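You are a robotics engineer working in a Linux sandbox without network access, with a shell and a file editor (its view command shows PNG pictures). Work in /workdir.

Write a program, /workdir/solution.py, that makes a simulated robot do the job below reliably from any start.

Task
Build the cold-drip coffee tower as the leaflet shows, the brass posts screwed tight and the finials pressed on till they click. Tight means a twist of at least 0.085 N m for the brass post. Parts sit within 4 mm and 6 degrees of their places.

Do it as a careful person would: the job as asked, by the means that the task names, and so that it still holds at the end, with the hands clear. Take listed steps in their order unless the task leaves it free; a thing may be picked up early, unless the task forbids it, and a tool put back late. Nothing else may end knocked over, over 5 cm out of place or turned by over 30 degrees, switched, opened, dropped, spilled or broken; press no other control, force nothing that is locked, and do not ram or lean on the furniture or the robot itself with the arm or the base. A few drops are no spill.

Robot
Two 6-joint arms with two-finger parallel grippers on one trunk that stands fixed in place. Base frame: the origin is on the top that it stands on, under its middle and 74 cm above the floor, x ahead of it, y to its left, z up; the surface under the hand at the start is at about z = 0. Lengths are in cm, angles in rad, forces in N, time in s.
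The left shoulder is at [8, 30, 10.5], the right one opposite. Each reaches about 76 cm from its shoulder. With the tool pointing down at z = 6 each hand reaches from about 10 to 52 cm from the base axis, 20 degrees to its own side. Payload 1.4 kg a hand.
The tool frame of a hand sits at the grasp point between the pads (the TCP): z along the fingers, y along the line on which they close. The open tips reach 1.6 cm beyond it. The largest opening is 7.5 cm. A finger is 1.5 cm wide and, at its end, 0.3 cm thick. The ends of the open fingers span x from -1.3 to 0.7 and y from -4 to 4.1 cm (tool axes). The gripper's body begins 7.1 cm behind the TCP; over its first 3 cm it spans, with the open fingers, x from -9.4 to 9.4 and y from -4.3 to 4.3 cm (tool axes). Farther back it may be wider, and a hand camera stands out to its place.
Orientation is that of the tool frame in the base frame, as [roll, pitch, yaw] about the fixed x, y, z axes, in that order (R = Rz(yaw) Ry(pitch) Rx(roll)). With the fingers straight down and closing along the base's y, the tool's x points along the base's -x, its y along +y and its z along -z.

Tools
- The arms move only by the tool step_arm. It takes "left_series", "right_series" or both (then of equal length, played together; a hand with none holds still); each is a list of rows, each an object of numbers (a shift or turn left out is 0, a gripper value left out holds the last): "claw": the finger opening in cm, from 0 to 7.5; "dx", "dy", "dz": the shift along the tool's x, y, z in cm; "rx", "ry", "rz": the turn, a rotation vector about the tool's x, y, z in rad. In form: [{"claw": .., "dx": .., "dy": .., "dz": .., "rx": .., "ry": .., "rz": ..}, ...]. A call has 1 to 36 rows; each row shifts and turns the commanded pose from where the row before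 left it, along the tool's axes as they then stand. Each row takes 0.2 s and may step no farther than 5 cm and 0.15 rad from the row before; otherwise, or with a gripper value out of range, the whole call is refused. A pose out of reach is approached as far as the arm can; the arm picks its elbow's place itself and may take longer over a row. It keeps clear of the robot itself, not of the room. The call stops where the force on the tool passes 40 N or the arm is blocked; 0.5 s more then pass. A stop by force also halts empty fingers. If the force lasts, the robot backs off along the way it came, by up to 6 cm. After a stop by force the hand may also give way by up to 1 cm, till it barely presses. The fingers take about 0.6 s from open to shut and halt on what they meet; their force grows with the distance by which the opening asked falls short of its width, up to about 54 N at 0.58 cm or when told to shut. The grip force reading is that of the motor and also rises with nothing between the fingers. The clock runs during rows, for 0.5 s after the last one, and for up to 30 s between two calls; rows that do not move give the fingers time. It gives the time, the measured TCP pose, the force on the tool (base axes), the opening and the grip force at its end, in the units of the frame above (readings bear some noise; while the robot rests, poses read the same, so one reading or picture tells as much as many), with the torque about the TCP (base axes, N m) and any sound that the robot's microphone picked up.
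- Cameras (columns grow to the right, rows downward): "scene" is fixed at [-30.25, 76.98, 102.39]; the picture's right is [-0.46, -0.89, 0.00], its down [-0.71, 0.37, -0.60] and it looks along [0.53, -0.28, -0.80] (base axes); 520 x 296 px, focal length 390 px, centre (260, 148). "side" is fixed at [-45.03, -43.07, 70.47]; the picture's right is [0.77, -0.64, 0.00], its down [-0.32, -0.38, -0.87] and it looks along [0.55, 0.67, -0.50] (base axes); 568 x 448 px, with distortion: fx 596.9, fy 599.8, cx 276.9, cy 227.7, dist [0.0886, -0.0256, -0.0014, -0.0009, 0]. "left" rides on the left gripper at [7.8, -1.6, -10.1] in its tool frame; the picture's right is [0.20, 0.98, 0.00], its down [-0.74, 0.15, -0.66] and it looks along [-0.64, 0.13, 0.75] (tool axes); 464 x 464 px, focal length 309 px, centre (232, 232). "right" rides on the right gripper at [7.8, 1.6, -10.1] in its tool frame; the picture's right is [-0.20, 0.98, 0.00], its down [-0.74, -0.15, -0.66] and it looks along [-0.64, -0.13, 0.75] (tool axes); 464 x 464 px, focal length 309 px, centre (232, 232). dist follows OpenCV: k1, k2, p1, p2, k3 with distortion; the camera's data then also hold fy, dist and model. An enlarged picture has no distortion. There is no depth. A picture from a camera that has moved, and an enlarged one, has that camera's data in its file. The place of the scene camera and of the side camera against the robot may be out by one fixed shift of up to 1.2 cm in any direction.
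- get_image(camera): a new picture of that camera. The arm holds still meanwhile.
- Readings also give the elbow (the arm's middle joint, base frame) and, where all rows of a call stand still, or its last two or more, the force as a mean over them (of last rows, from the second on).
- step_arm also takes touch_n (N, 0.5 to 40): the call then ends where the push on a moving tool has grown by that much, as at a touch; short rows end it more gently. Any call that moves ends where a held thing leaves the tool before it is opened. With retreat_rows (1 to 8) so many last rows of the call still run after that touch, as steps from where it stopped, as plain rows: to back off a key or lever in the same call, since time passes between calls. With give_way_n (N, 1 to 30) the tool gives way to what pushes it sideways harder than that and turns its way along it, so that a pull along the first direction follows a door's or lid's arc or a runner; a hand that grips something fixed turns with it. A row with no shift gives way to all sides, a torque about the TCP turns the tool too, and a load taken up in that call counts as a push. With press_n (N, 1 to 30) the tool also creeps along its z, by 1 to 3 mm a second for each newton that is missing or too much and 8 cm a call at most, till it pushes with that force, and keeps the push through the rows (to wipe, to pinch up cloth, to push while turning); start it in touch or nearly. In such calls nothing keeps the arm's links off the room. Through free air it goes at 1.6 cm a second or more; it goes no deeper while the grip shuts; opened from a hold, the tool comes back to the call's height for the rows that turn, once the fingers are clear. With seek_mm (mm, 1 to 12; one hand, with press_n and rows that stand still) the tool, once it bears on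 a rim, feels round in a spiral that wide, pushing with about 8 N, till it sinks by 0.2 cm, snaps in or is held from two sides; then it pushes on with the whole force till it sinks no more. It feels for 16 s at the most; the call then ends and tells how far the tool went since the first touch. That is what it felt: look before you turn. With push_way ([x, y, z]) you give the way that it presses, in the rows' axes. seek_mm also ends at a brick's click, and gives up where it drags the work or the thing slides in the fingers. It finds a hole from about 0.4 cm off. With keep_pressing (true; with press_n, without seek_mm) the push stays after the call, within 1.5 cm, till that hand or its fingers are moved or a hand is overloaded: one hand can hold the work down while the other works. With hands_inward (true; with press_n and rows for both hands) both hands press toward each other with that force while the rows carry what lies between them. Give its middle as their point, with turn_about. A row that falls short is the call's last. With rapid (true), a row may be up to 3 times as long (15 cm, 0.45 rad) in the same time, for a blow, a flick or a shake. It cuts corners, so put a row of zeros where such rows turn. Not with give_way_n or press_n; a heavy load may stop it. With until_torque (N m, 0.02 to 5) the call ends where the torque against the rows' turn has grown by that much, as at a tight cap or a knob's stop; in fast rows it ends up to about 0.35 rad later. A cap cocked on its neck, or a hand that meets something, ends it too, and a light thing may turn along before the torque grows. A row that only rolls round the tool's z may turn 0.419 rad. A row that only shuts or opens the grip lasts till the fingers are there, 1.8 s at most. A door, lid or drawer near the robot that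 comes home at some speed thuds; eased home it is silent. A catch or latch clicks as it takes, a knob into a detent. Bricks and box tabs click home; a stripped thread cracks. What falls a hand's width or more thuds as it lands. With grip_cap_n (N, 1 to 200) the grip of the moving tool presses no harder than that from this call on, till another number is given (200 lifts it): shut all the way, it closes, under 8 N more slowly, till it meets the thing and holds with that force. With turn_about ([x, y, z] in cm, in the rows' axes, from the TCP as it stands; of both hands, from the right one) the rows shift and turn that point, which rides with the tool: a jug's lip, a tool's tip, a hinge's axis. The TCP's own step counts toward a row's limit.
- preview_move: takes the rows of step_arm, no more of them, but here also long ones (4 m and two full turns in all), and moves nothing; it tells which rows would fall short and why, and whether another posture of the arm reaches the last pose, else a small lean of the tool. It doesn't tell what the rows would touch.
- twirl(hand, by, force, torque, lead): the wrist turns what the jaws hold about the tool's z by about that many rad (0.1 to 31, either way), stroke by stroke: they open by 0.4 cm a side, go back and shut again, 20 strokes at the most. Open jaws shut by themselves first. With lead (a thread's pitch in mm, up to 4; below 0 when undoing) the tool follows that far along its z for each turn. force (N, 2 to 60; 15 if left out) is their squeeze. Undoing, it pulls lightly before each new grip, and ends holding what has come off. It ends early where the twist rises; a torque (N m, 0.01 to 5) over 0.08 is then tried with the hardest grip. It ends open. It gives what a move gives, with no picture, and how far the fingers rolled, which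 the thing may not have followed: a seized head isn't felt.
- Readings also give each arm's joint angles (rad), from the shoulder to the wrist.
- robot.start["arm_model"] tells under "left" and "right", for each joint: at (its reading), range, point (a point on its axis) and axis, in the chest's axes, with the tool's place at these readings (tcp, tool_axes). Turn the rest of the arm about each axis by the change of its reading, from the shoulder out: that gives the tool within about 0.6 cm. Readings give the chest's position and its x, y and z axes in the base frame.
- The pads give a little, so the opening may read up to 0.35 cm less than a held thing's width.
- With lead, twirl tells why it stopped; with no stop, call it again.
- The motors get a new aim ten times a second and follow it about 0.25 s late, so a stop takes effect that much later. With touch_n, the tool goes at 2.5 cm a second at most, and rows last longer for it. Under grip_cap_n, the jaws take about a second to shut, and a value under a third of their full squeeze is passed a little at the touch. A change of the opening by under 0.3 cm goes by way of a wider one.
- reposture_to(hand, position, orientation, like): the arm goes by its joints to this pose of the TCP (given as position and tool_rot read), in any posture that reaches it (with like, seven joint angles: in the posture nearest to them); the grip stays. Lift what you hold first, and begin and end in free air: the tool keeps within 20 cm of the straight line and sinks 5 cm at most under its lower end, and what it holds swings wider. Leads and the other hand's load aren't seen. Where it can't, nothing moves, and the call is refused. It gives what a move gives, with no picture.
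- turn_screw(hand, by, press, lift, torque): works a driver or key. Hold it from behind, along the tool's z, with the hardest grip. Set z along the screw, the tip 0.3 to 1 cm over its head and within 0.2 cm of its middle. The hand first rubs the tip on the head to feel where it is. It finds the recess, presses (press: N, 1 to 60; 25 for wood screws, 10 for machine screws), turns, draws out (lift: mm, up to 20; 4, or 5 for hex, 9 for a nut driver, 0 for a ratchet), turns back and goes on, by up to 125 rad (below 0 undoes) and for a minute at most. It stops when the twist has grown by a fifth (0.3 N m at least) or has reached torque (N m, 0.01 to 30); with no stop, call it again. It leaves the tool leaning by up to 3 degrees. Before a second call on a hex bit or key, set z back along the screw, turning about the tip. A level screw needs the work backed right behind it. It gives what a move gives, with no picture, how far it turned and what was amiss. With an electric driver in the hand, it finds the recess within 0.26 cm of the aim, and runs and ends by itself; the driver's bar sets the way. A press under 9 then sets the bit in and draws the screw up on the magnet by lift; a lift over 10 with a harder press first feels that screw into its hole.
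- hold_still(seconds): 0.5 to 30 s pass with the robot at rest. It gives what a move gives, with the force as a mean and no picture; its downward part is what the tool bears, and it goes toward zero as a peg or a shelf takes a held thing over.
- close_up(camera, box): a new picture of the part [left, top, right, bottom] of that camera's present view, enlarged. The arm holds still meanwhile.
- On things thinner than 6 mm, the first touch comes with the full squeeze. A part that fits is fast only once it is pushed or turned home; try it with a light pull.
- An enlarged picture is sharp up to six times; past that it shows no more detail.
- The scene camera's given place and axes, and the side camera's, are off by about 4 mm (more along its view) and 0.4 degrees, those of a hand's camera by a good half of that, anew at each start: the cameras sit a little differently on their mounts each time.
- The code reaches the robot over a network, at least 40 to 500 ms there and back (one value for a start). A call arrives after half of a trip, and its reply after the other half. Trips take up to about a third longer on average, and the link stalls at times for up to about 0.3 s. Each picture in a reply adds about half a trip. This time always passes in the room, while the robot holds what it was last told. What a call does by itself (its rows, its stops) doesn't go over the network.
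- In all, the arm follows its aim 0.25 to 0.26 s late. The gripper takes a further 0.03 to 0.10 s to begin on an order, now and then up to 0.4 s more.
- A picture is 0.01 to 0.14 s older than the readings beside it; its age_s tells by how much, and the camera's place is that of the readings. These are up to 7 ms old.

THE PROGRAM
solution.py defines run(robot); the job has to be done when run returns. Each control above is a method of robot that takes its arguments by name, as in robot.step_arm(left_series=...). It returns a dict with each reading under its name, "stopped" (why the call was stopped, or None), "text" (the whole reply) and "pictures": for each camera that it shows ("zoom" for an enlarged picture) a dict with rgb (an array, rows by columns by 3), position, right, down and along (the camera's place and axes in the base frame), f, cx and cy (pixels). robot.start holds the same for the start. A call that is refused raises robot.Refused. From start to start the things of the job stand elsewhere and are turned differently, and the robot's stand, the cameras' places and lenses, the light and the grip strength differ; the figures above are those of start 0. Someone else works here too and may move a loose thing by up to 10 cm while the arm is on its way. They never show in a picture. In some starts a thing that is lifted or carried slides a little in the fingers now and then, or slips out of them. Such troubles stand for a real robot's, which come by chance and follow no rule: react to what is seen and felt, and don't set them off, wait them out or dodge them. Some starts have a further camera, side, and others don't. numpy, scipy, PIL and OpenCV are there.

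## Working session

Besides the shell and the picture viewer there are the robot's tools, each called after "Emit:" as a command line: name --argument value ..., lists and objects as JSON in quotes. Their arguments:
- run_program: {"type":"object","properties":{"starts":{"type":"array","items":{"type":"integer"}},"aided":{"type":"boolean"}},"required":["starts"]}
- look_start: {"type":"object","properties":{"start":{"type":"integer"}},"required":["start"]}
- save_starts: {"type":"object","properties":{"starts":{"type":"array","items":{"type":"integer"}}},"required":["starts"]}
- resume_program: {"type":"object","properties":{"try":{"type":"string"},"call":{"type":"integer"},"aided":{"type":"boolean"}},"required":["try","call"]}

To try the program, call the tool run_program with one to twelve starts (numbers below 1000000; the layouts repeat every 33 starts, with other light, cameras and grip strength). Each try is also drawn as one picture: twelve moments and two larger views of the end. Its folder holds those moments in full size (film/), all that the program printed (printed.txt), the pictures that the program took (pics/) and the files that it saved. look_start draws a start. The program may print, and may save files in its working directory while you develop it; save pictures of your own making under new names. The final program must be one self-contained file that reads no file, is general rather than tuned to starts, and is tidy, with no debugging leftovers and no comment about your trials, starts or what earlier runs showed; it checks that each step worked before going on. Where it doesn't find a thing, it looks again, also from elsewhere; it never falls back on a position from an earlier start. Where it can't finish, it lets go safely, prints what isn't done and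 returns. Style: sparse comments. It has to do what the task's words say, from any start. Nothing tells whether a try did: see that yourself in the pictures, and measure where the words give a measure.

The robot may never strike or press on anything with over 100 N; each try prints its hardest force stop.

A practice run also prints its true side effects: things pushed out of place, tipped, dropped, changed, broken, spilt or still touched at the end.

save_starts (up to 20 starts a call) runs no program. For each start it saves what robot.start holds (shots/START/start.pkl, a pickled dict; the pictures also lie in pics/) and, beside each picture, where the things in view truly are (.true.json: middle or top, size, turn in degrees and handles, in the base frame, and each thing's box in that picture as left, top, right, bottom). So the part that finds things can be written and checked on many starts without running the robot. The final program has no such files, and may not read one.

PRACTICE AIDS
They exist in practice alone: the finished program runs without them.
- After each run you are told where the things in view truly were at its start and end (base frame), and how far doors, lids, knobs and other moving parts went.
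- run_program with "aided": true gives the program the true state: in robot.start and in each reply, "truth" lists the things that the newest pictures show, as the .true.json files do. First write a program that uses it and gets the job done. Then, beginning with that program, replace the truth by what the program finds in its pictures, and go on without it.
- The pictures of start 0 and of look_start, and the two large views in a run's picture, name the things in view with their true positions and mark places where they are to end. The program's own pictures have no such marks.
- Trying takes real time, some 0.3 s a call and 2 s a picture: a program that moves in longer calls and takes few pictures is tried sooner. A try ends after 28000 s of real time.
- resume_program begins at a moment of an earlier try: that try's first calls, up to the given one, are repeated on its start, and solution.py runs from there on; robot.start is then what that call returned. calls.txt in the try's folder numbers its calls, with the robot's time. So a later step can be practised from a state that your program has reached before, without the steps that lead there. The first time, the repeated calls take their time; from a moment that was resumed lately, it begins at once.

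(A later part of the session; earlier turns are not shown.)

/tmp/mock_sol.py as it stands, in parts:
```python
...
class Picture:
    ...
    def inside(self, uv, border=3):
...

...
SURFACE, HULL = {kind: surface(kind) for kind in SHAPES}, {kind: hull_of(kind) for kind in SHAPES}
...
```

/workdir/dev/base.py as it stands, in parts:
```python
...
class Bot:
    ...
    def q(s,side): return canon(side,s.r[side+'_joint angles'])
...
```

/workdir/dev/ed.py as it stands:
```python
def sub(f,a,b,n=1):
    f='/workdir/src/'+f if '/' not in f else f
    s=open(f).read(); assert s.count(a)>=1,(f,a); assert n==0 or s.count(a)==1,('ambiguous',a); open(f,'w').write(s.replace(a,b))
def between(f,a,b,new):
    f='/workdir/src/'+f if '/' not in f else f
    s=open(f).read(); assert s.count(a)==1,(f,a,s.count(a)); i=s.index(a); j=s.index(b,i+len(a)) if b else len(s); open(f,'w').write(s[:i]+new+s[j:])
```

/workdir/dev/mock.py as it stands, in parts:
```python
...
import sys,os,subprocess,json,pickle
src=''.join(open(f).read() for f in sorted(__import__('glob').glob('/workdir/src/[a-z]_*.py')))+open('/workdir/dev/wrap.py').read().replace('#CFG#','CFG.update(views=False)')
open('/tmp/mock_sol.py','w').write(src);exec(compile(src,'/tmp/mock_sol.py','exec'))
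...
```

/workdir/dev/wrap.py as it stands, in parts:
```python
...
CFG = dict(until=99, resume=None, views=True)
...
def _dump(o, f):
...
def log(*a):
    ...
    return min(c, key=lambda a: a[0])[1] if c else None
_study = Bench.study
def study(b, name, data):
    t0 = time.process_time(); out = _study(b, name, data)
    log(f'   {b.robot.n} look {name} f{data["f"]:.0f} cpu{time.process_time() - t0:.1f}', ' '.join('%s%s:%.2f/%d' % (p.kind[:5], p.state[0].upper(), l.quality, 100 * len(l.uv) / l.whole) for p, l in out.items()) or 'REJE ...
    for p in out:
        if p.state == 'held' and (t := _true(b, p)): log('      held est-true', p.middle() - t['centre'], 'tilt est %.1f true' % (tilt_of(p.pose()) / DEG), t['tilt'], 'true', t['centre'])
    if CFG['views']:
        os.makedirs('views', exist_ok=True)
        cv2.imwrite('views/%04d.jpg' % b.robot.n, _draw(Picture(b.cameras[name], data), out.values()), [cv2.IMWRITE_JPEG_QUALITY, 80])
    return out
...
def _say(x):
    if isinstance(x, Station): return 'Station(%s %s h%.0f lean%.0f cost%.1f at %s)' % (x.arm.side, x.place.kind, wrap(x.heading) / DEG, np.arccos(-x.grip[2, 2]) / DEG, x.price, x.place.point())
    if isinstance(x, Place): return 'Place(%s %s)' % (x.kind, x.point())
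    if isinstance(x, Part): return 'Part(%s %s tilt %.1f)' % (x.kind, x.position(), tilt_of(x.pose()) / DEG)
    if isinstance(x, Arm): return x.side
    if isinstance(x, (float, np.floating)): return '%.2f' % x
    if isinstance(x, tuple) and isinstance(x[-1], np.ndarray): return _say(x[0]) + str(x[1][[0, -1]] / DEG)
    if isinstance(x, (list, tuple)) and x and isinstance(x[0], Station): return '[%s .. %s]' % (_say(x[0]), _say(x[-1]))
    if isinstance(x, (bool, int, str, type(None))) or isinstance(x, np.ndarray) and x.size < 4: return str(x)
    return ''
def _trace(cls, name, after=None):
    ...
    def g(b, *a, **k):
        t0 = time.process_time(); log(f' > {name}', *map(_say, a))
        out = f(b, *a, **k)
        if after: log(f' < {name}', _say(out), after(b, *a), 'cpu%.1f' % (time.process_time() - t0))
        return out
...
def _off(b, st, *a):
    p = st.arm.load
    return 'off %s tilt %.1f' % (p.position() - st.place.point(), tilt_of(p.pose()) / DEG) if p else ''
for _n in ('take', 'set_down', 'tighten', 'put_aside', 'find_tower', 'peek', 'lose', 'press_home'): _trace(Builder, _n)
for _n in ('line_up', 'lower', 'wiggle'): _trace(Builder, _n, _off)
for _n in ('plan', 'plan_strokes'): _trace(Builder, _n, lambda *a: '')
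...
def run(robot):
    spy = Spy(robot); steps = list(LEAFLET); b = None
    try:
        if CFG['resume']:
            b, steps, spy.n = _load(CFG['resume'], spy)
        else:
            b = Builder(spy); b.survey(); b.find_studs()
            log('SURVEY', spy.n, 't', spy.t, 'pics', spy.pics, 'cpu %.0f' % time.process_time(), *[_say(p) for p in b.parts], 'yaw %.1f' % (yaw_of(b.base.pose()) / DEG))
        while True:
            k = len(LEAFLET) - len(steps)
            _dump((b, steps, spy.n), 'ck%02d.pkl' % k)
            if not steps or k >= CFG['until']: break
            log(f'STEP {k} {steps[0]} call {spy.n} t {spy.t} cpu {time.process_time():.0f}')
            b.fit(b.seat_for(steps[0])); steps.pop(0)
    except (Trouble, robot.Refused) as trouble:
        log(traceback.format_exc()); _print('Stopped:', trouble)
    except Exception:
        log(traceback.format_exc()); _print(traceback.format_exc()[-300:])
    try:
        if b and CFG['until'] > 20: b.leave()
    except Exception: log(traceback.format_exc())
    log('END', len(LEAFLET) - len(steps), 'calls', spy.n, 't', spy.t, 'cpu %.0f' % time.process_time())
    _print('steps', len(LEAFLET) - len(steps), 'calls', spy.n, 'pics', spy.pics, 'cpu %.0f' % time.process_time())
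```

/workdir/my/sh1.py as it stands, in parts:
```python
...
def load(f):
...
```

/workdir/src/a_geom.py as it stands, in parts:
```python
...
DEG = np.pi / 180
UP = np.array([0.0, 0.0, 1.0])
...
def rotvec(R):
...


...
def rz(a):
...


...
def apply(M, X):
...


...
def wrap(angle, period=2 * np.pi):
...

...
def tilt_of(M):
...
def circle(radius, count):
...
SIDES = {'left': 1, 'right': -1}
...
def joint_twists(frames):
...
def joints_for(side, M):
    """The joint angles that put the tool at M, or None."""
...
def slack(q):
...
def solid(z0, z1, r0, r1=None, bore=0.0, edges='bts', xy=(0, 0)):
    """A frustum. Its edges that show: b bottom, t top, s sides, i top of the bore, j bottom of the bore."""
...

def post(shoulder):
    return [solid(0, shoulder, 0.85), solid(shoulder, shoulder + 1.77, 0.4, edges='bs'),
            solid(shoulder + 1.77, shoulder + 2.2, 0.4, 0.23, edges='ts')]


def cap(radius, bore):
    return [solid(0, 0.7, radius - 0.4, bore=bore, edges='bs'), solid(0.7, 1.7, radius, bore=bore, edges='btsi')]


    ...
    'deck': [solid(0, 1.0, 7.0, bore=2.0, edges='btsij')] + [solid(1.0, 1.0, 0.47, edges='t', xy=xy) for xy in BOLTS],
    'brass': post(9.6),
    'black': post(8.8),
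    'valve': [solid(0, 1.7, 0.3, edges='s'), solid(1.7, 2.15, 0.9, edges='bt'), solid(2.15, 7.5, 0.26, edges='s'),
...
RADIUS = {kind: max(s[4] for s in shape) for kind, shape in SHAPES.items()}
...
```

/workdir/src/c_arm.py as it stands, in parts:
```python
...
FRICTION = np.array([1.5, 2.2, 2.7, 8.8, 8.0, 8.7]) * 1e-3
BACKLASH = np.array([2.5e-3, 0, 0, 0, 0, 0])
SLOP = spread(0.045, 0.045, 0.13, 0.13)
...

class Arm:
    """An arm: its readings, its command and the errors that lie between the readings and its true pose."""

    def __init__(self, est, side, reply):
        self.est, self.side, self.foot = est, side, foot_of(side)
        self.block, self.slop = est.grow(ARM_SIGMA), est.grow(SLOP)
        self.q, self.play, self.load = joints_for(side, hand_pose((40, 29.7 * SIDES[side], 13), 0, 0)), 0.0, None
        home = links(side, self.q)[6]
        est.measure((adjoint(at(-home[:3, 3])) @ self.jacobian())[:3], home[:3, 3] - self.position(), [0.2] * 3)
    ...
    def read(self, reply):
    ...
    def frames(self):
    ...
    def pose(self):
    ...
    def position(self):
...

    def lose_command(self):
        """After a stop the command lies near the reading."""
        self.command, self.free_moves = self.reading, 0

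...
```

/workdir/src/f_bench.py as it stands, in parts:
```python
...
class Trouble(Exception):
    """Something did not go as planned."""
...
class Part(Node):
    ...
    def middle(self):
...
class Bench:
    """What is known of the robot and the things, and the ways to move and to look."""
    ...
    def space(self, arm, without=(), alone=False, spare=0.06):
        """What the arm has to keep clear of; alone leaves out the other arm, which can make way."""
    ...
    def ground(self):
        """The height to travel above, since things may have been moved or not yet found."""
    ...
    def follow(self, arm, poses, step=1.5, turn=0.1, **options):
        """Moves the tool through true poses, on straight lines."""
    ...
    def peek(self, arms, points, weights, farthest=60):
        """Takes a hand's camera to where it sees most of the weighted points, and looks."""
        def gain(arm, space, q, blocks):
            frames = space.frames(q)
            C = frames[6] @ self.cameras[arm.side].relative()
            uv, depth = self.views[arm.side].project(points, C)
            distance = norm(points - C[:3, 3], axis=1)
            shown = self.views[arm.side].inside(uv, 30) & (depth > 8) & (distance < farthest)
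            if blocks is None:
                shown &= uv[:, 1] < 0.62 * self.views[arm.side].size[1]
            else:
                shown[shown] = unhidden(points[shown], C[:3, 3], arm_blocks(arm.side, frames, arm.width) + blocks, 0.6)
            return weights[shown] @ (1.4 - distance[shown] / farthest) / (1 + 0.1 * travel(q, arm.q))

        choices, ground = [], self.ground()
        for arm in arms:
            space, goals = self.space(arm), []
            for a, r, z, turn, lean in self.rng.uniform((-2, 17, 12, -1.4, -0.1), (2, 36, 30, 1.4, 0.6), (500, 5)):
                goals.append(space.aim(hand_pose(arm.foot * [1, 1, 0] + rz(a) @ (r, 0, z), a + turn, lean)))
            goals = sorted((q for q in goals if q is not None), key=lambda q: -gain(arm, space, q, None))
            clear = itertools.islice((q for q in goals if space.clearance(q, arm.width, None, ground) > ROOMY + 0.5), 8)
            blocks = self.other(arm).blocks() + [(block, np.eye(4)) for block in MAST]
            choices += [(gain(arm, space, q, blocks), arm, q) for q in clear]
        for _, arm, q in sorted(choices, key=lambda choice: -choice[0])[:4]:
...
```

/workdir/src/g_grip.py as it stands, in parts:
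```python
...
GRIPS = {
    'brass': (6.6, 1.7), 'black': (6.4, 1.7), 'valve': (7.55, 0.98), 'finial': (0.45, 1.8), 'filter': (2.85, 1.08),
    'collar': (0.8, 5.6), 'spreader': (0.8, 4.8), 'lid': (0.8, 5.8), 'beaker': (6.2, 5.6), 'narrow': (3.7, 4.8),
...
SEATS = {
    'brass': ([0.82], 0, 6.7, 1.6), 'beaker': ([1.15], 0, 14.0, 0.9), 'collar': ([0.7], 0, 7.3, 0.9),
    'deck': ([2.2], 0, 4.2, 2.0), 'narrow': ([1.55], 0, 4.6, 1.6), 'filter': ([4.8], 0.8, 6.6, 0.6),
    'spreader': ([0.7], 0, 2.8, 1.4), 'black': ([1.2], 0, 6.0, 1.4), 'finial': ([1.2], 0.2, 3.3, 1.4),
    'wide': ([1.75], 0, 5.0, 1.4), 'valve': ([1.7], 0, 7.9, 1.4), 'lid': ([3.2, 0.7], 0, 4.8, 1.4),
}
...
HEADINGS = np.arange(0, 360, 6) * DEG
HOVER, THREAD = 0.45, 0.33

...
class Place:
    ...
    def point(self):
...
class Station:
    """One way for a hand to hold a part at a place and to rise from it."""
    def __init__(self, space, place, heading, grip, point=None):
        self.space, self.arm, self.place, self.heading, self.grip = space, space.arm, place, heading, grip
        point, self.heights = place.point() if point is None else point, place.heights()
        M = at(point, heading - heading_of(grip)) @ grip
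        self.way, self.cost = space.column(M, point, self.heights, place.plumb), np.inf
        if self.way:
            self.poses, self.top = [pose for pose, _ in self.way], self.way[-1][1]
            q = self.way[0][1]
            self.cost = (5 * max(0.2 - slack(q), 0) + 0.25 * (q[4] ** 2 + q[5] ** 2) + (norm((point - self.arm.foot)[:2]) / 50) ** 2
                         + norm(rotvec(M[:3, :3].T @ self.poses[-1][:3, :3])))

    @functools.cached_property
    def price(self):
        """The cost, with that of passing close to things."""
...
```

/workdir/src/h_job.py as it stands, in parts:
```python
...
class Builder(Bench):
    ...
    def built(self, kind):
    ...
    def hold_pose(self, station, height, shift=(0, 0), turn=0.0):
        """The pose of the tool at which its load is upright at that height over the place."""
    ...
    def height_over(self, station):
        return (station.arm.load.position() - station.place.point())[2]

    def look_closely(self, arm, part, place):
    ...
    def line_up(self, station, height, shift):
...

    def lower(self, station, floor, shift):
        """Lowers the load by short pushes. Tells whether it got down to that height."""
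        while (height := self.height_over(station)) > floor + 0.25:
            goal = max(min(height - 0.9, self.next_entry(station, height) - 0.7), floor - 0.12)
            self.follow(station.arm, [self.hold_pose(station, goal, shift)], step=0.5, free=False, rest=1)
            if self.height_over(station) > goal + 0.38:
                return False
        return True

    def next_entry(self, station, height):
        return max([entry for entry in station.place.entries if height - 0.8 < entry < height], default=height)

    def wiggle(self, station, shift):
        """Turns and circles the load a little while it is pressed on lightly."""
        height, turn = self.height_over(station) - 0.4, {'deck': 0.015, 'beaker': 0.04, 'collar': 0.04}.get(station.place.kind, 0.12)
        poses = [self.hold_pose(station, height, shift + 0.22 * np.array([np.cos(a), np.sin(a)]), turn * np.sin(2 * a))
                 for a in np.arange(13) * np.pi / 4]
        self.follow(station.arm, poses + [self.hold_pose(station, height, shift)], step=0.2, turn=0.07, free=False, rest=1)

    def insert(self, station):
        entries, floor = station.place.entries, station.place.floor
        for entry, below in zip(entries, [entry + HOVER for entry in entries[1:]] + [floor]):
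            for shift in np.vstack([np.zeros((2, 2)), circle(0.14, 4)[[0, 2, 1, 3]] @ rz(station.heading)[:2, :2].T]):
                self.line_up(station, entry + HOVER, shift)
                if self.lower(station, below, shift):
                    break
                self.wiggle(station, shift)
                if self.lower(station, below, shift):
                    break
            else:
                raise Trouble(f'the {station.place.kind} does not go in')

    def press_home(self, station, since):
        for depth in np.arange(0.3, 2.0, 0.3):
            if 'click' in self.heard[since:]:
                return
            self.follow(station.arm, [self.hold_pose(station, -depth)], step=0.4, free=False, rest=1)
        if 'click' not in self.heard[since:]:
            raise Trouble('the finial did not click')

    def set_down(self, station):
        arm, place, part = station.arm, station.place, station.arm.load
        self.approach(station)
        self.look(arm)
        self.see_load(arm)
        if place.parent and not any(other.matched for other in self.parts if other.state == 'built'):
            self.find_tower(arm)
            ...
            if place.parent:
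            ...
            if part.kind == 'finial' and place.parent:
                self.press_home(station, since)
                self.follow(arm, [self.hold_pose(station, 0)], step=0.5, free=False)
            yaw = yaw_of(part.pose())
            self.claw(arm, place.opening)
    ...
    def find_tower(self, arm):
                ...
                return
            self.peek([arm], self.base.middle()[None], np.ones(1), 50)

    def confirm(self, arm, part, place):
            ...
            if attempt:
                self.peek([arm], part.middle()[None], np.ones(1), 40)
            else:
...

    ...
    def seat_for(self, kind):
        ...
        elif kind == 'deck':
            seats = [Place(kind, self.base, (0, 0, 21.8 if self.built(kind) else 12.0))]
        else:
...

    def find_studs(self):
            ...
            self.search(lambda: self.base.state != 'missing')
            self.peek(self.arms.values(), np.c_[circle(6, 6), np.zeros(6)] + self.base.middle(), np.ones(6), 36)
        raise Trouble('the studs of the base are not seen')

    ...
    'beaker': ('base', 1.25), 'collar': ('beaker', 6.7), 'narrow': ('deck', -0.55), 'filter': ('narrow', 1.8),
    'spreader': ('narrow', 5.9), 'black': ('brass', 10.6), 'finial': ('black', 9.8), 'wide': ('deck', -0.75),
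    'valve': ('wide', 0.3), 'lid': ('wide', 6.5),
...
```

```bash
cd /workdir; cat > /tmp/e.py <<'EOF'
exec(open('/workdir/dev/ed.py').read())
between('a_geom.py',"def post(shoulder):","def cap(",'''def post(shoulder, top):
    return [solid(0, shoulder, 0.85), solid(shoulder, top - 0.43, 0.4, edges='bs'), solid(top - 0.43, top, 0.4, 0.23, edges='ts')]


''')
sub('a_geom.py',"post(9.6)","post(9.2, 11.8)");sub('a_geom.py',"post(8.8)","post(8.8, 11.0)")
sub('g_grip.py',"'brass': (6.6, 1.7)","'brass': (6.4, 1.7)")
sub('g_grip.py',"'deck': ([2.2], 0, 4.2, 2.0), 'narrow': ([1.55], 0, 4.6, 1.6)","'deck': ([2.6], 0, 4.6, 2.0), 'narrow': ([1.55], 0, 5.0, 1.6)")
sub('g_grip.py',"'black': ([1.2], 0, 6.0, 1.4)","'black': ([1.6], 0, 6.0, 1.4)")
sub('h_job.py',"21.8 if self.built(kind) else 12.0","21.4 if self.built(kind) else 11.6")
sub('h_job.py',"'black': ('brass', 10.6)","'black': ('brass', 10.2)")
sub('c_arm.py',"BACKLASH = ","STIFFNESS = np.array([300, 300, 450, 15, 17, 9]) * 100.0\nBACKLASH = ")
sub('c_arm.py',"""    def lose_command(self):""","""    def pushing(self, point, force):
        \"\"\"The joint angles to ask for so that the soft joints push that point straight down with that force.\"\"\"
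        return self.q - force * np.r_[UP, np.cross(point, UP)] @ joint_twists(self.frames()) / STIFFNESS

    def lose_command(self):""")
sub('h_job.py',"""        return (station.arm.load.position() - station.place.point())[2]
""","""        \"\"\"The height of the load over the place, with what the arm bends under a push.\"\"\"
        return (station.arm.load.position() - station.place.point())[2] + 0.02 * max(station.arm.force[2] - 3, 0)
""")
between('h_job.py',"    def lower(self, station, floor, shift):","    def set_down(self, station):",'''    def lower(self, station, floor, shift):
        """Lowers the load in short steps till it bears on something. Tells whether it got down to that height."""
        arm, goal = station.arm, self.height_over(station)
        while goal > floor - 0.2:
            near = any(goal - 1.0 < z < goal + 0.3 for z in station.place.entries + [floor])
            goal = max(goal - (0.35 if near else 0.8), floor - 0.2)
            self.follow(arm, [self.hold_pose(station, goal, shift)], step=0.5, free=False, rest=1)
            if arm.force[2] > TOUCH:
                return self.height_over(station) < floor + 0.33
        return True

    def twist(self, station, shift):
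        """Turns the load to and fro while it bears lightly, so that it finds its hole."""
        height = self.height_over(station) - 0.3
        poses = [self.hold_pose(station, height, shift, turn) for turn in (0, -0.1, -0.2, -0.1, 0, 0.1, 0.2, 0.1, 0)]
        self.follow(station.arm, poses, step=1.0, turn=0.08, free=False, rest=1)

    def insert(self, station):
        entries, floor = station.place.entries, station.place.floor
        for entry, below in zip(entries, [entry + HOVER for entry in entries[1:]] + [floor]):
            for shift in np.vstack([np.zeros((2, 2)), circle(0.12, 4)[[0, 2, 1, 3]] @ rz(station.heading)[:2, :2].T]):
                self.line_up(station, entry + HOVER, shift)
                if self.lower(station, below, shift):
                    break
                if RADIUS[station.place.kind] < 1:
                    self.twist(station, shift)
                    if self.lower(station, below, shift):
                        break
            else:
                raise Trouble(f'the {station.place.kind} does not go in')

    def press_home(self, arm, since):
        """Pushes the load straight down, harder and harder, till it clicks."""
        for force in range(10, 46, 4):
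            if 'click' in self.heard[since:] or norm(arm.force) > 34:
                break
            self.play(arm, [arm.pushing(arm.load.position(), force)], step=8, free=False, rest=2)
        if 'click' not in self.heard[since:]:
            raise Trouble('the finial did not click')

''')
sub('h_job.py',"""                self.press_home(station, since)
                self.follow(arm, [self.hold_pose(station, 0)], step=0.5, free=False)
""","""                self.press_home(arm, since)
            if arm.force[2] > TOUCH:
                self.follow(arm, [self.hold_pose(station, self.height_over(station) - 0.05)], step=0.5, free=False, rest=1)
""")
sub('g_grip.py',"HOVER, THREAD = 0.45, 0.33","HOVER, THREAD, TOUCH = 0.45, 0.33, 8")
sub('g_grip.py',"""                         + norm(rotvec(M[:3, :3].T @ self.poses[-1][:3, :3])))
""","""                         + norm(rotvec(M[:3, :3].T @ self.poses[-1][:3, :3])))
            if place.kind == 'finial' and place.way is SEATS['finial']:
                self.cost += 20 * max(0.06 - slack(pushing(q, space.frames(q), point, 28)), 0)
""")
sub('c_arm.py',"""    def pushing(self, point, force):
        \"\"\"The joint angles to ask for so that the soft joints push that point straight down with that force.\"\"\"
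        return self.q - force * np.r_[UP, np.cross(point, UP)] @ joint_twists(self.frames()) / STIFFNESS

""","")
sub('c_arm.py',"class Arm:","""def pushing(q, frames, point, force):
    \"\"\"The angles to ask for so that the soft joints, standing at q, push that point straight down with that force.\"\"\"
    return q - force * np.r_[UP, np.cross(point, UP)] @ joint_twists(frames) / STIFFNESS


class Arm:""")
sub('h_job.py',"[arm.pushing(arm.load.position(), force)]","[pushing(arm.q, arm.frames(), arm.load.position(), force)]")
sub('h_job.py',"self.peek([arm], part.middle()[None], np.ones(1), 40)","self.peek([arm], apply(part.pose(), SURFACE[part.kind][::7]), None, 45)")
sub('h_job.py',"self.peek([arm], self.base.middle()[None], np.ones(1), 50)","self.peek([arm], apply(self.base.pose(), SURFACE['base'][::7]), None, 60)")
sub('h_job.py',"np.c_[circle(6, 6), np.zeros(6)] + self.base.middle(), np.ones(6), 36)","np.c_[circle(6, 6), np.zeros(6)] + self.base.middle(), None, 36)")
sub('f_bench.py',"""            shown = self.views[arm.side].inside(uv, 30) & (depth > 8) & (distance < farthest)
""","""            shown = self.views[arm.side].inside(uv, 30) & (depth > 13) & (distance < farthest)
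""")
sub('f_bench.py',"""        choices, ground = [], self.ground()
""","""        choices, ground, weights = [], self.ground(), np.ones(len(points)) if weights is None else weights
""")
w='/workdir/dev/wrap.py'
sub(w,"_study = Bench.study\n","""Picture.__getstate__ = lambda s: {k: v for k, v in s.__dict__.items() if k not in ('rgb', 'smooth', 'levels', 'known')}
def _ps(s, d): s.__dict__.update(d); s.known = np.ones(s.size[::-1], bool)
Picture.__setstate__ = _ps
_MOVES = []
_rows = Arm.rows
def rows(a, path):
    out = _rows(a, path); a.dbg = (a.q.copy(), np.array(path), joints_for(a.side, a.command)); return out
Arm.rows = rows
_play = Bench.play
def play(b, arm, path, *a, **k):
    out = _play(b, arm, path, *a, **k)
    _MOVES.append(dict(n=b.robot.n, side=arm.side, q0=arm.dbg[0], path=arm.dbg[1][-4:], cmd=arm.dbg[2], q=arm.q.copy(), F=arm.force, free=k.get('free', True), rest=k.get('rest', 0), stopped=out, load=arm.load and arm.load.kind, play=arm.play, expected=arm.expected, reading=arm.reading, moves=arm.free_moves)); arm.dbg = None
    return out
Bench.play = play
_study = Bench.study
""")
sub(w,"    t0 = time.process_time(); out = _study(b, name, data)\n","""    if CFG['views'] and name in SIDES:
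        os.makedirs('looks', exist_ok=True); heard, b.heard = b.heard, ''
        _dump((b, name, dict(data, rgb=None), b.robot.pics, b.robot.truth), 'looks/%04d.pkl' % b.robot.n); b.heard = heard
    t0 = time.process_time(); out = _study(b, name, data)
""")
sub(w,"('line_up', 'lower', 'wiggle')","('line_up', 'lower', 'twist')")
sub(w,"    log('END',","    pickle.dump(_MOVES, open('moves.pkl', 'wb'))\n    log('END',")
sub(w,"    return 'off %s tilt %.1f' % (p.position() - st.place.point(), tilt_of(p.pose()) / DEG) if p else ''","    return 'off %s h %.2f tilt %.1f' % (p.position() - st.place.point(), b.height_over(st), tilt_of(p.pose()) / DEG) if p else ''")
sub(w,"    if isinstance(x, Station): return 'Station(%s %s h%.0f lean%.0f cost%.1f at %s)' % (x.arm.side, x.place.kind, wrap(x.heading) / DEG, np.arccos(-x.grip[2, 2]) / DEG, x.price, x.place.point())","    if isinstance(x, Station): return 'St(%s %s h%.0f lean%.0f cost%.1f at %s)' % (x.arm.side[0], x.place.kind, wrap(x.heading) / DEG, np.arccos(-x.grip[2, 2]) / DEG, x.price, x.place.point())")
sub(w,"t0 = time.process_time(); log(f' > {name}', *map(_say, a))","t0 = time.process_time()\n        if after is not _off: log(f' > {name}', *map(_say, a))")
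EOF
python /tmp/e.py; export OMP_NUM_THREADS=1; time python dev/mock.py 0; grep -E "^(##|END|Tr|  File)" /tmp/mock0/log.txt | cut -c1-200 | tail; grep "set_down.*finial" /tmp/mock0/log.txt; python dev/mk.py until=6
```

```text
0 steps 19 calls 484 pics 86 cpu 38
END 19 calls 484 t 758.8 cpu 38
 > set_down St(l finial h0 lean28 cost2.0 at [42.1 37.  22.4])
 > set_down St(l finial h30 lean34 cost1.7 at [33.85 41.76 22.4 ])
 > set_down St(l finial h-6 lean40 cost1.7 at [33.85 32.24 22.4 ])
2094 lines
real	0m38.077s
user	0m37.493s
sys	0m0.268s
```

Emit:
run_program --starts '[0,1,3,4]' --aided true

```text
start 0: the program ran to its end; ended at 6 s after 8 calls; force stops 0; side effects: none; picture: runs/019_start0/film.png
truly, at the start (base frame, cm): tall glass beaker middle [45.0, 17.7, 3.7], turned -52.0 degrees; beaker collar middle [9.2, 7.0, 0.9], turned -1.0 degrees; narrow coffee glass middle [24.2, -3.6, 3.3], turned 74.0 degrees; stemmed steel filter middle [36.9, -0.5, 1.9], turned -89.0 degrees; steel drip spreader middle [26.6, 19.1, 0.9], turned -132.0 degrees; wide water glass middle [34.6, 8.7, 3.6], turned -28.0 degrees; wooden water lid middle [20.7, 29.1, 0.9], turned 51.0 degrees; brass drip valve middle [13.1, 60.9, 5.8], turned -75.0 degrees; round deck middle [36.1, 60.1, 1.9], turned -111.0 degrees; round deck middle [42.1, 76.0, 1.9], turned -111.0 degrees; black post middle [14.9, 43.3, 6.3], turned -75.0 degrees; black post middle [13.5, 48.6, 6.3], turned -75.0 degrees; black post middle [12.1, 53.9, 6.3], turned -75.0 degrees; brass post middle [20.3, 44.8, 6.7], turned -75.0 degrees; brass finial middle [35.5, 25.3, 1.1], turned -102.0 degrees; brass post middle [18.9, 50.1, 6.7], turned -75.0 degrees
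truly, at the end (base frame, cm): tall glass beaker middle [45.0, 17.7, 3.7], turned -52.0 degrees; beaker collar middle [9.2, 7.0, 0.9], turned -1.0 degrees; narrow coffee glass middle [24.2, -3.6, 3.3], turned 74.0 degrees; stemmed steel filter middle [36.9, -0.5, 1.9], turned -89.0 degrees; steel drip spreader middle [26.6, 19.1, 0.9], turned -132.0 degrees; wide water glass middle [34.6, 8.7, 3.6], turned -28.0 degrees; wooden water lid middle [20.7, 29.1, 0.9], turned 51.0 degrees; brass drip valve middle [13.1, 60.9, 5.8], turned -75.0 degrees; round deck middle [36.1, 60.1, 1.9], turned -111.0 degrees; round deck middle [42.1, 76.0, 1.9], turned -111.0 degrees; black post middle [14.9, 43.3, 6.3], turned -75.0 degrees; black post middle [13.5, 48.6, 6.3], turned -75.0 degrees; black post middle [12.1, 53.9, 6.3], turned -75.0 degrees; brass post middle [20.3, 44.8, 6.7], turned -75.0 degrees; brass finial middle [35.5, 25.3, 1.1], turned -102.0 degrees; brass post middle [18.9, 50.1, 6.7], turned -75.0 degrees
~~~~~~~~~~~^^^^^^^^^^^^^^^^^^^^^^^^^^^^^
  File "solution.py", line 429, in steps
    profile = profile + cv2.remap(self.smooth, at_, None, cv2.INTER_LINEAR, borderMode=cv2.BORDER_REPLICATE) / 3
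                                  ^^^^^^^^^^^
AttributeError: 'Picture' object has no attribute 'smooth'

steps 0 calls 8 pics 6 cpu 2

start 1: the program ran to its end; ended at 5 s after 6 calls; force stops 0; side effects: none; picture: runs/019_start1/film.png
truly, at the start (base frame, cm): tall glass beaker middle [50.5, 21.7, 3.7], turned -16.0 degrees; beaker collar middle [22.2, -13.9, 0.9], turned -6.0 degrees; narrow coffee glass middle [56.7, 0.0, 3.3], turned 110.0 degrees; stemmed steel filter middle [21.0, 4.4, 1.9], turned -23.0 degrees; steel drip spreader middle [47.9, -22.6, 0.9], turned 9.0 degrees; wide water glass middle [10.4, 1.0, 3.6], turned -130.0 degrees; wooden water lid middle [42.9, 1.1, 0.9], turned 125.0 degrees; brass drip valve middle [29.4, 50.7, 5.8], turned -91.0 degrees; round deck middle [44.1, 37.7, 1.9], turned -94.0 degrees; round deck middle [45.1, 54.7, 1.9], turned -94.0 degrees; black post middle [26.2, 33.3, 6.3], turned -91.0 degrees; black post middle [26.3, 38.8, 6.3], turned -91.0 degrees; black post middle [26.5, 44.3, 6.3], turned -91.0 degrees; brass post middle [31.8, 33.2, 6.7], turned -91.0 degrees; brass post middle [31.9, 38.7, 6.7], turned -91.0 degrees; brass finial middle [15.0, 19.3, 1.1], turned 8.0 degrees
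truly, at the end (base frame, cm): tall glass beaker middle [50.5, 21.7, 3.7], turned -16.0 degrees; beaker collar middle [22.2, -13.9, 0.9], turned -6.0 degrees; narrow coffee glass middle [56.7, 0.0, 3.3], turned 110.0 degrees; stemmed steel filter middle [21.0, 4.4, 1.9], turned -23.0 degrees; steel drip spreader middle [47.9, -22.6, 0.9], turned 9.0 degrees; wide water glass middle [10.4, 1.0, 3.6], turned -130.0 degrees; wooden water lid middle [42.9, 1.1, 0.9], turned 125.0 degrees; brass drip valve middle [29.4, 50.7, 5.8], turned -91.0 degrees; round deck middle [44.1, 37.7, 1.9], turned -94.0 degrees; round deck middle [45.1, 54.7, 1.9], turned -94.0 degrees; black post middle [26.2, 33.3, 6.3], turned -91.0 degrees; black post middle [26.3, 38.8, 6.3], turned -91.0 degrees; black post middle [26.5, 44.3, 6.3], turned -91.0 degrees; brass post middle [31.8, 33.2, 6.7], turned -91.0 degrees; brass post middle [31.9, 38.7, 6.7], turned -91.0 degrees; brass finial middle [15.0, 19.3, 1.1], turned 8.0 degrees
~~~~~~~~~~~^^^^^^^^^^^^^^^^^^^^^^^^^^^^^
  File "solution.py", line 429, in steps
    profile = profile + cv2.remap(self.smooth, at_, None, cv2.INTER_LINEAR, borderMode=cv2.BORDER_REPLICATE) / 3
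                                  ^^^^^^^^^^^
AttributeError: 'Picture' object has no attribute 'smooth'

steps 0 calls 6 pics 4 cpu 3

start 3: the program ran to its end; ended at 3 s after 8 calls; force stops 0; side effects: none; picture: runs/019_start3/film.png
truly, at the start (base frame, cm): tall glass beaker middle [53.6, -12.3, 3.7], turned -70.0 degrees; beaker collar middle [19.0, -22.8, 0.9], turned 169.0 degrees; narrow coffee glass middle [9.6, -48.2, 3.3], turned 134.0 degrees; stemmed steel filter middle [54.4, -37.8, 1.9], turned 161.0 degrees; steel drip spreader middle [28.4, -35.0, 0.9], turned 175.0 degrees; wide water glass middle [52.1, -23.0, 3.6], turned 141.0 degrees; wooden water lid middle [22.9, -47.7, 0.9], turned 89.0 degrees; brass drip valve middle [26.9, 20.3, 5.8], turned -97.0 degrees; round deck middle [43.4, 7.2, 1.9], turned -92.0 degrees; round deck middle [44.0, 24.2, 1.9], turned -92.0 degrees; black post middle [22.1, 3.3, 6.3], turned -97.0 degrees; black post middle [22.7, 8.7, 6.3], turned -97.0 degrees; black post middle [23.3, 14.2, 6.3], turned -97.0 degrees; brass post middle [27.6, 2.6, 6.7], turned -97.0 degrees; brass finial middle [18.9, -15.1, 1.1], turned 30.0 degrees; brass post middle [28.3, 8.1, 6.7], turned -97.0 degrees
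truly, at the end (base frame, cm): tall glass beaker middle [53.6, -12.3, 3.7], turned -70.0 degrees; beaker collar middle [19.0, -22.8, 0.9], turned 169.0 degrees; narrow coffee glass middle [9.6, -48.2, 3.3], turned 134.0 degrees; stemmed steel filter middle [54.4, -37.8, 1.9], turned 161.0 degrees; steel drip spreader middle [28.4, -35.0, 0.9], turned 175.0 degrees; wide water glass middle [52.1, -23.0, 3.6], turned 141.0 degrees; wooden water lid middle [22.9, -47.7, 0.9], turned 89.0 degrees; brass drip valve middle [26.9, 20.3, 5.8], turned -97.0 degrees; round deck middle [43.4, 7.2, 1.9], turned -92.0 degrees; round deck middle [44.0, 24.2, 1.9], turned -92.0 degrees; black post middle [22.1, 3.3, 6.3], turned -97.0 degrees; black post middle [22.7, 8.7, 6.3], turned -97.0 degrees; black post middle [23.3, 14.2, 6.3], turned -97.0 degrees; brass post middle [27.6, 2.6, 6.7], turned -97.0 degrees; brass finial middle [18.9, -15.1, 1.1], turned 30.0 degrees; brass post middle [28.3, 8.1, 6.7], turned -97.0 degrees
~~~~~~~~~~~^^^^^^^^^^^^^^^^^^^^^^^^^^^^^
  File "solution.py", line 429, in steps
    profile = profile + cv2.remap(self.smooth, at_, None, cv2.INTER_LINEAR, borderMode=cv2.BORDER_REPLICATE) / 3
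                                  ^^^^^^^^^^^
AttributeError: 'Picture' object has no attribute 'smooth'

steps 0 calls 8 pics 6 cpu 3

start 4: the program ran to its end; ended at 5 s after 8 calls; force stops 0; side effects: none; picture: runs/019_start4/film.png
truly, at the start (base frame, cm): tall glass beaker middle [7.8, -11.4, 3.7], turned 8.0 degrees; beaker collar middle [13.1, 1.7, 0.9], turned 120.0 degrees; narrow coffee glass middle [51.4, -9.1, 3.3], turned 139.0 degrees; stemmed steel filter middle [37.1, -15.7, 1.9], turned 81.0 degrees; steel drip spreader middle [19.1, -41.8, 0.9], turned 136.0 degrees; wide water glass middle [47.7, -31.7, 3.6], turned -148.0 degrees; wooden water lid middle [45.0, -22.1, 0.9], turned 173.0 degrees; brass drip valve middle [21.8, 27.7, 5.8], turned -97.0 degrees; round deck middle [38.7, 17.6, 1.9], turned -107.0 degrees; round deck middle [43.6, 33.9, 1.9], turned -107.0 degrees; black post middle [17.0, 10.6, 6.3], turned -97.0 degrees; black post middle [17.7, 16.0, 6.3], turned -97.0 degrees; black post middle [18.3, 21.5, 6.3], turned -97.0 degrees; brass post middle [22.6, 9.9, 6.7], turned -97.0 degrees; brass post middle [23.2, 15.4, 6.7], turned -97.0 degrees; brass finial middle [22.0, 4.0, 1.1], turned -73.0 degrees
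truly, at the end (base frame, cm): tall glass beaker middle [7.8, -11.4, 3.7], turned 8.0 degrees; beaker collar middle [13.1, 1.7, 0.9], turned 120.0 degrees; narrow coffee glass middle [51.4, -9.1, 3.3], turned 139.0 degrees; stemmed steel filter middle [37.1, -15.7, 1.9], turned 81.0 degrees; steel drip spreader middle [19.1, -41.8, 0.9], turned 136.0 degrees; wide water glass middle [47.7, -31.7, 3.6], turned -148.0 degrees; wooden water lid middle [45.0, -22.1, 0.9], turned 173.0 degrees; brass drip valve middle [21.8, 27.7, 5.8], turned -97.0 degrees; round deck middle [38.7, 17.6, 1.9], turned -107.0 degrees; round deck middle [43.6, 33.9, 1.9], turned -107.0 degrees; black post middle [17.0, 10.6, 6.3], turned -97.0 degrees; black post middle [17.7, 16.0, 6.3], turned -97.0 degrees; black post middle [18.3, 21.5, 6.3], turned -97.0 degrees; brass post middle [22.6, 9.9, 6.7], turned -97.0 degrees; brass post middle [23.2, 15.4, 6.7], turned -97.0 degrees; brass finial middle [22.0, 4.0, 1.1], turned -73.0 degrees
~~~~~~~~~~~^^^^^^^^^^^^^^^^^^^^^^^^^^^^^
  File "solution.py", line 429, in steps
    profile = profile + cv2.remap(self.smooth, at_, None, cv2.INTER_LINEAR, borderMode=cv2.BORDER_REPLICATE) / 3
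                                  ^^^^^^^^^^^
AttributeError: 'Picture' object has no attribute 'smooth'

steps 0 calls 8 pics 6 cpu 3
```

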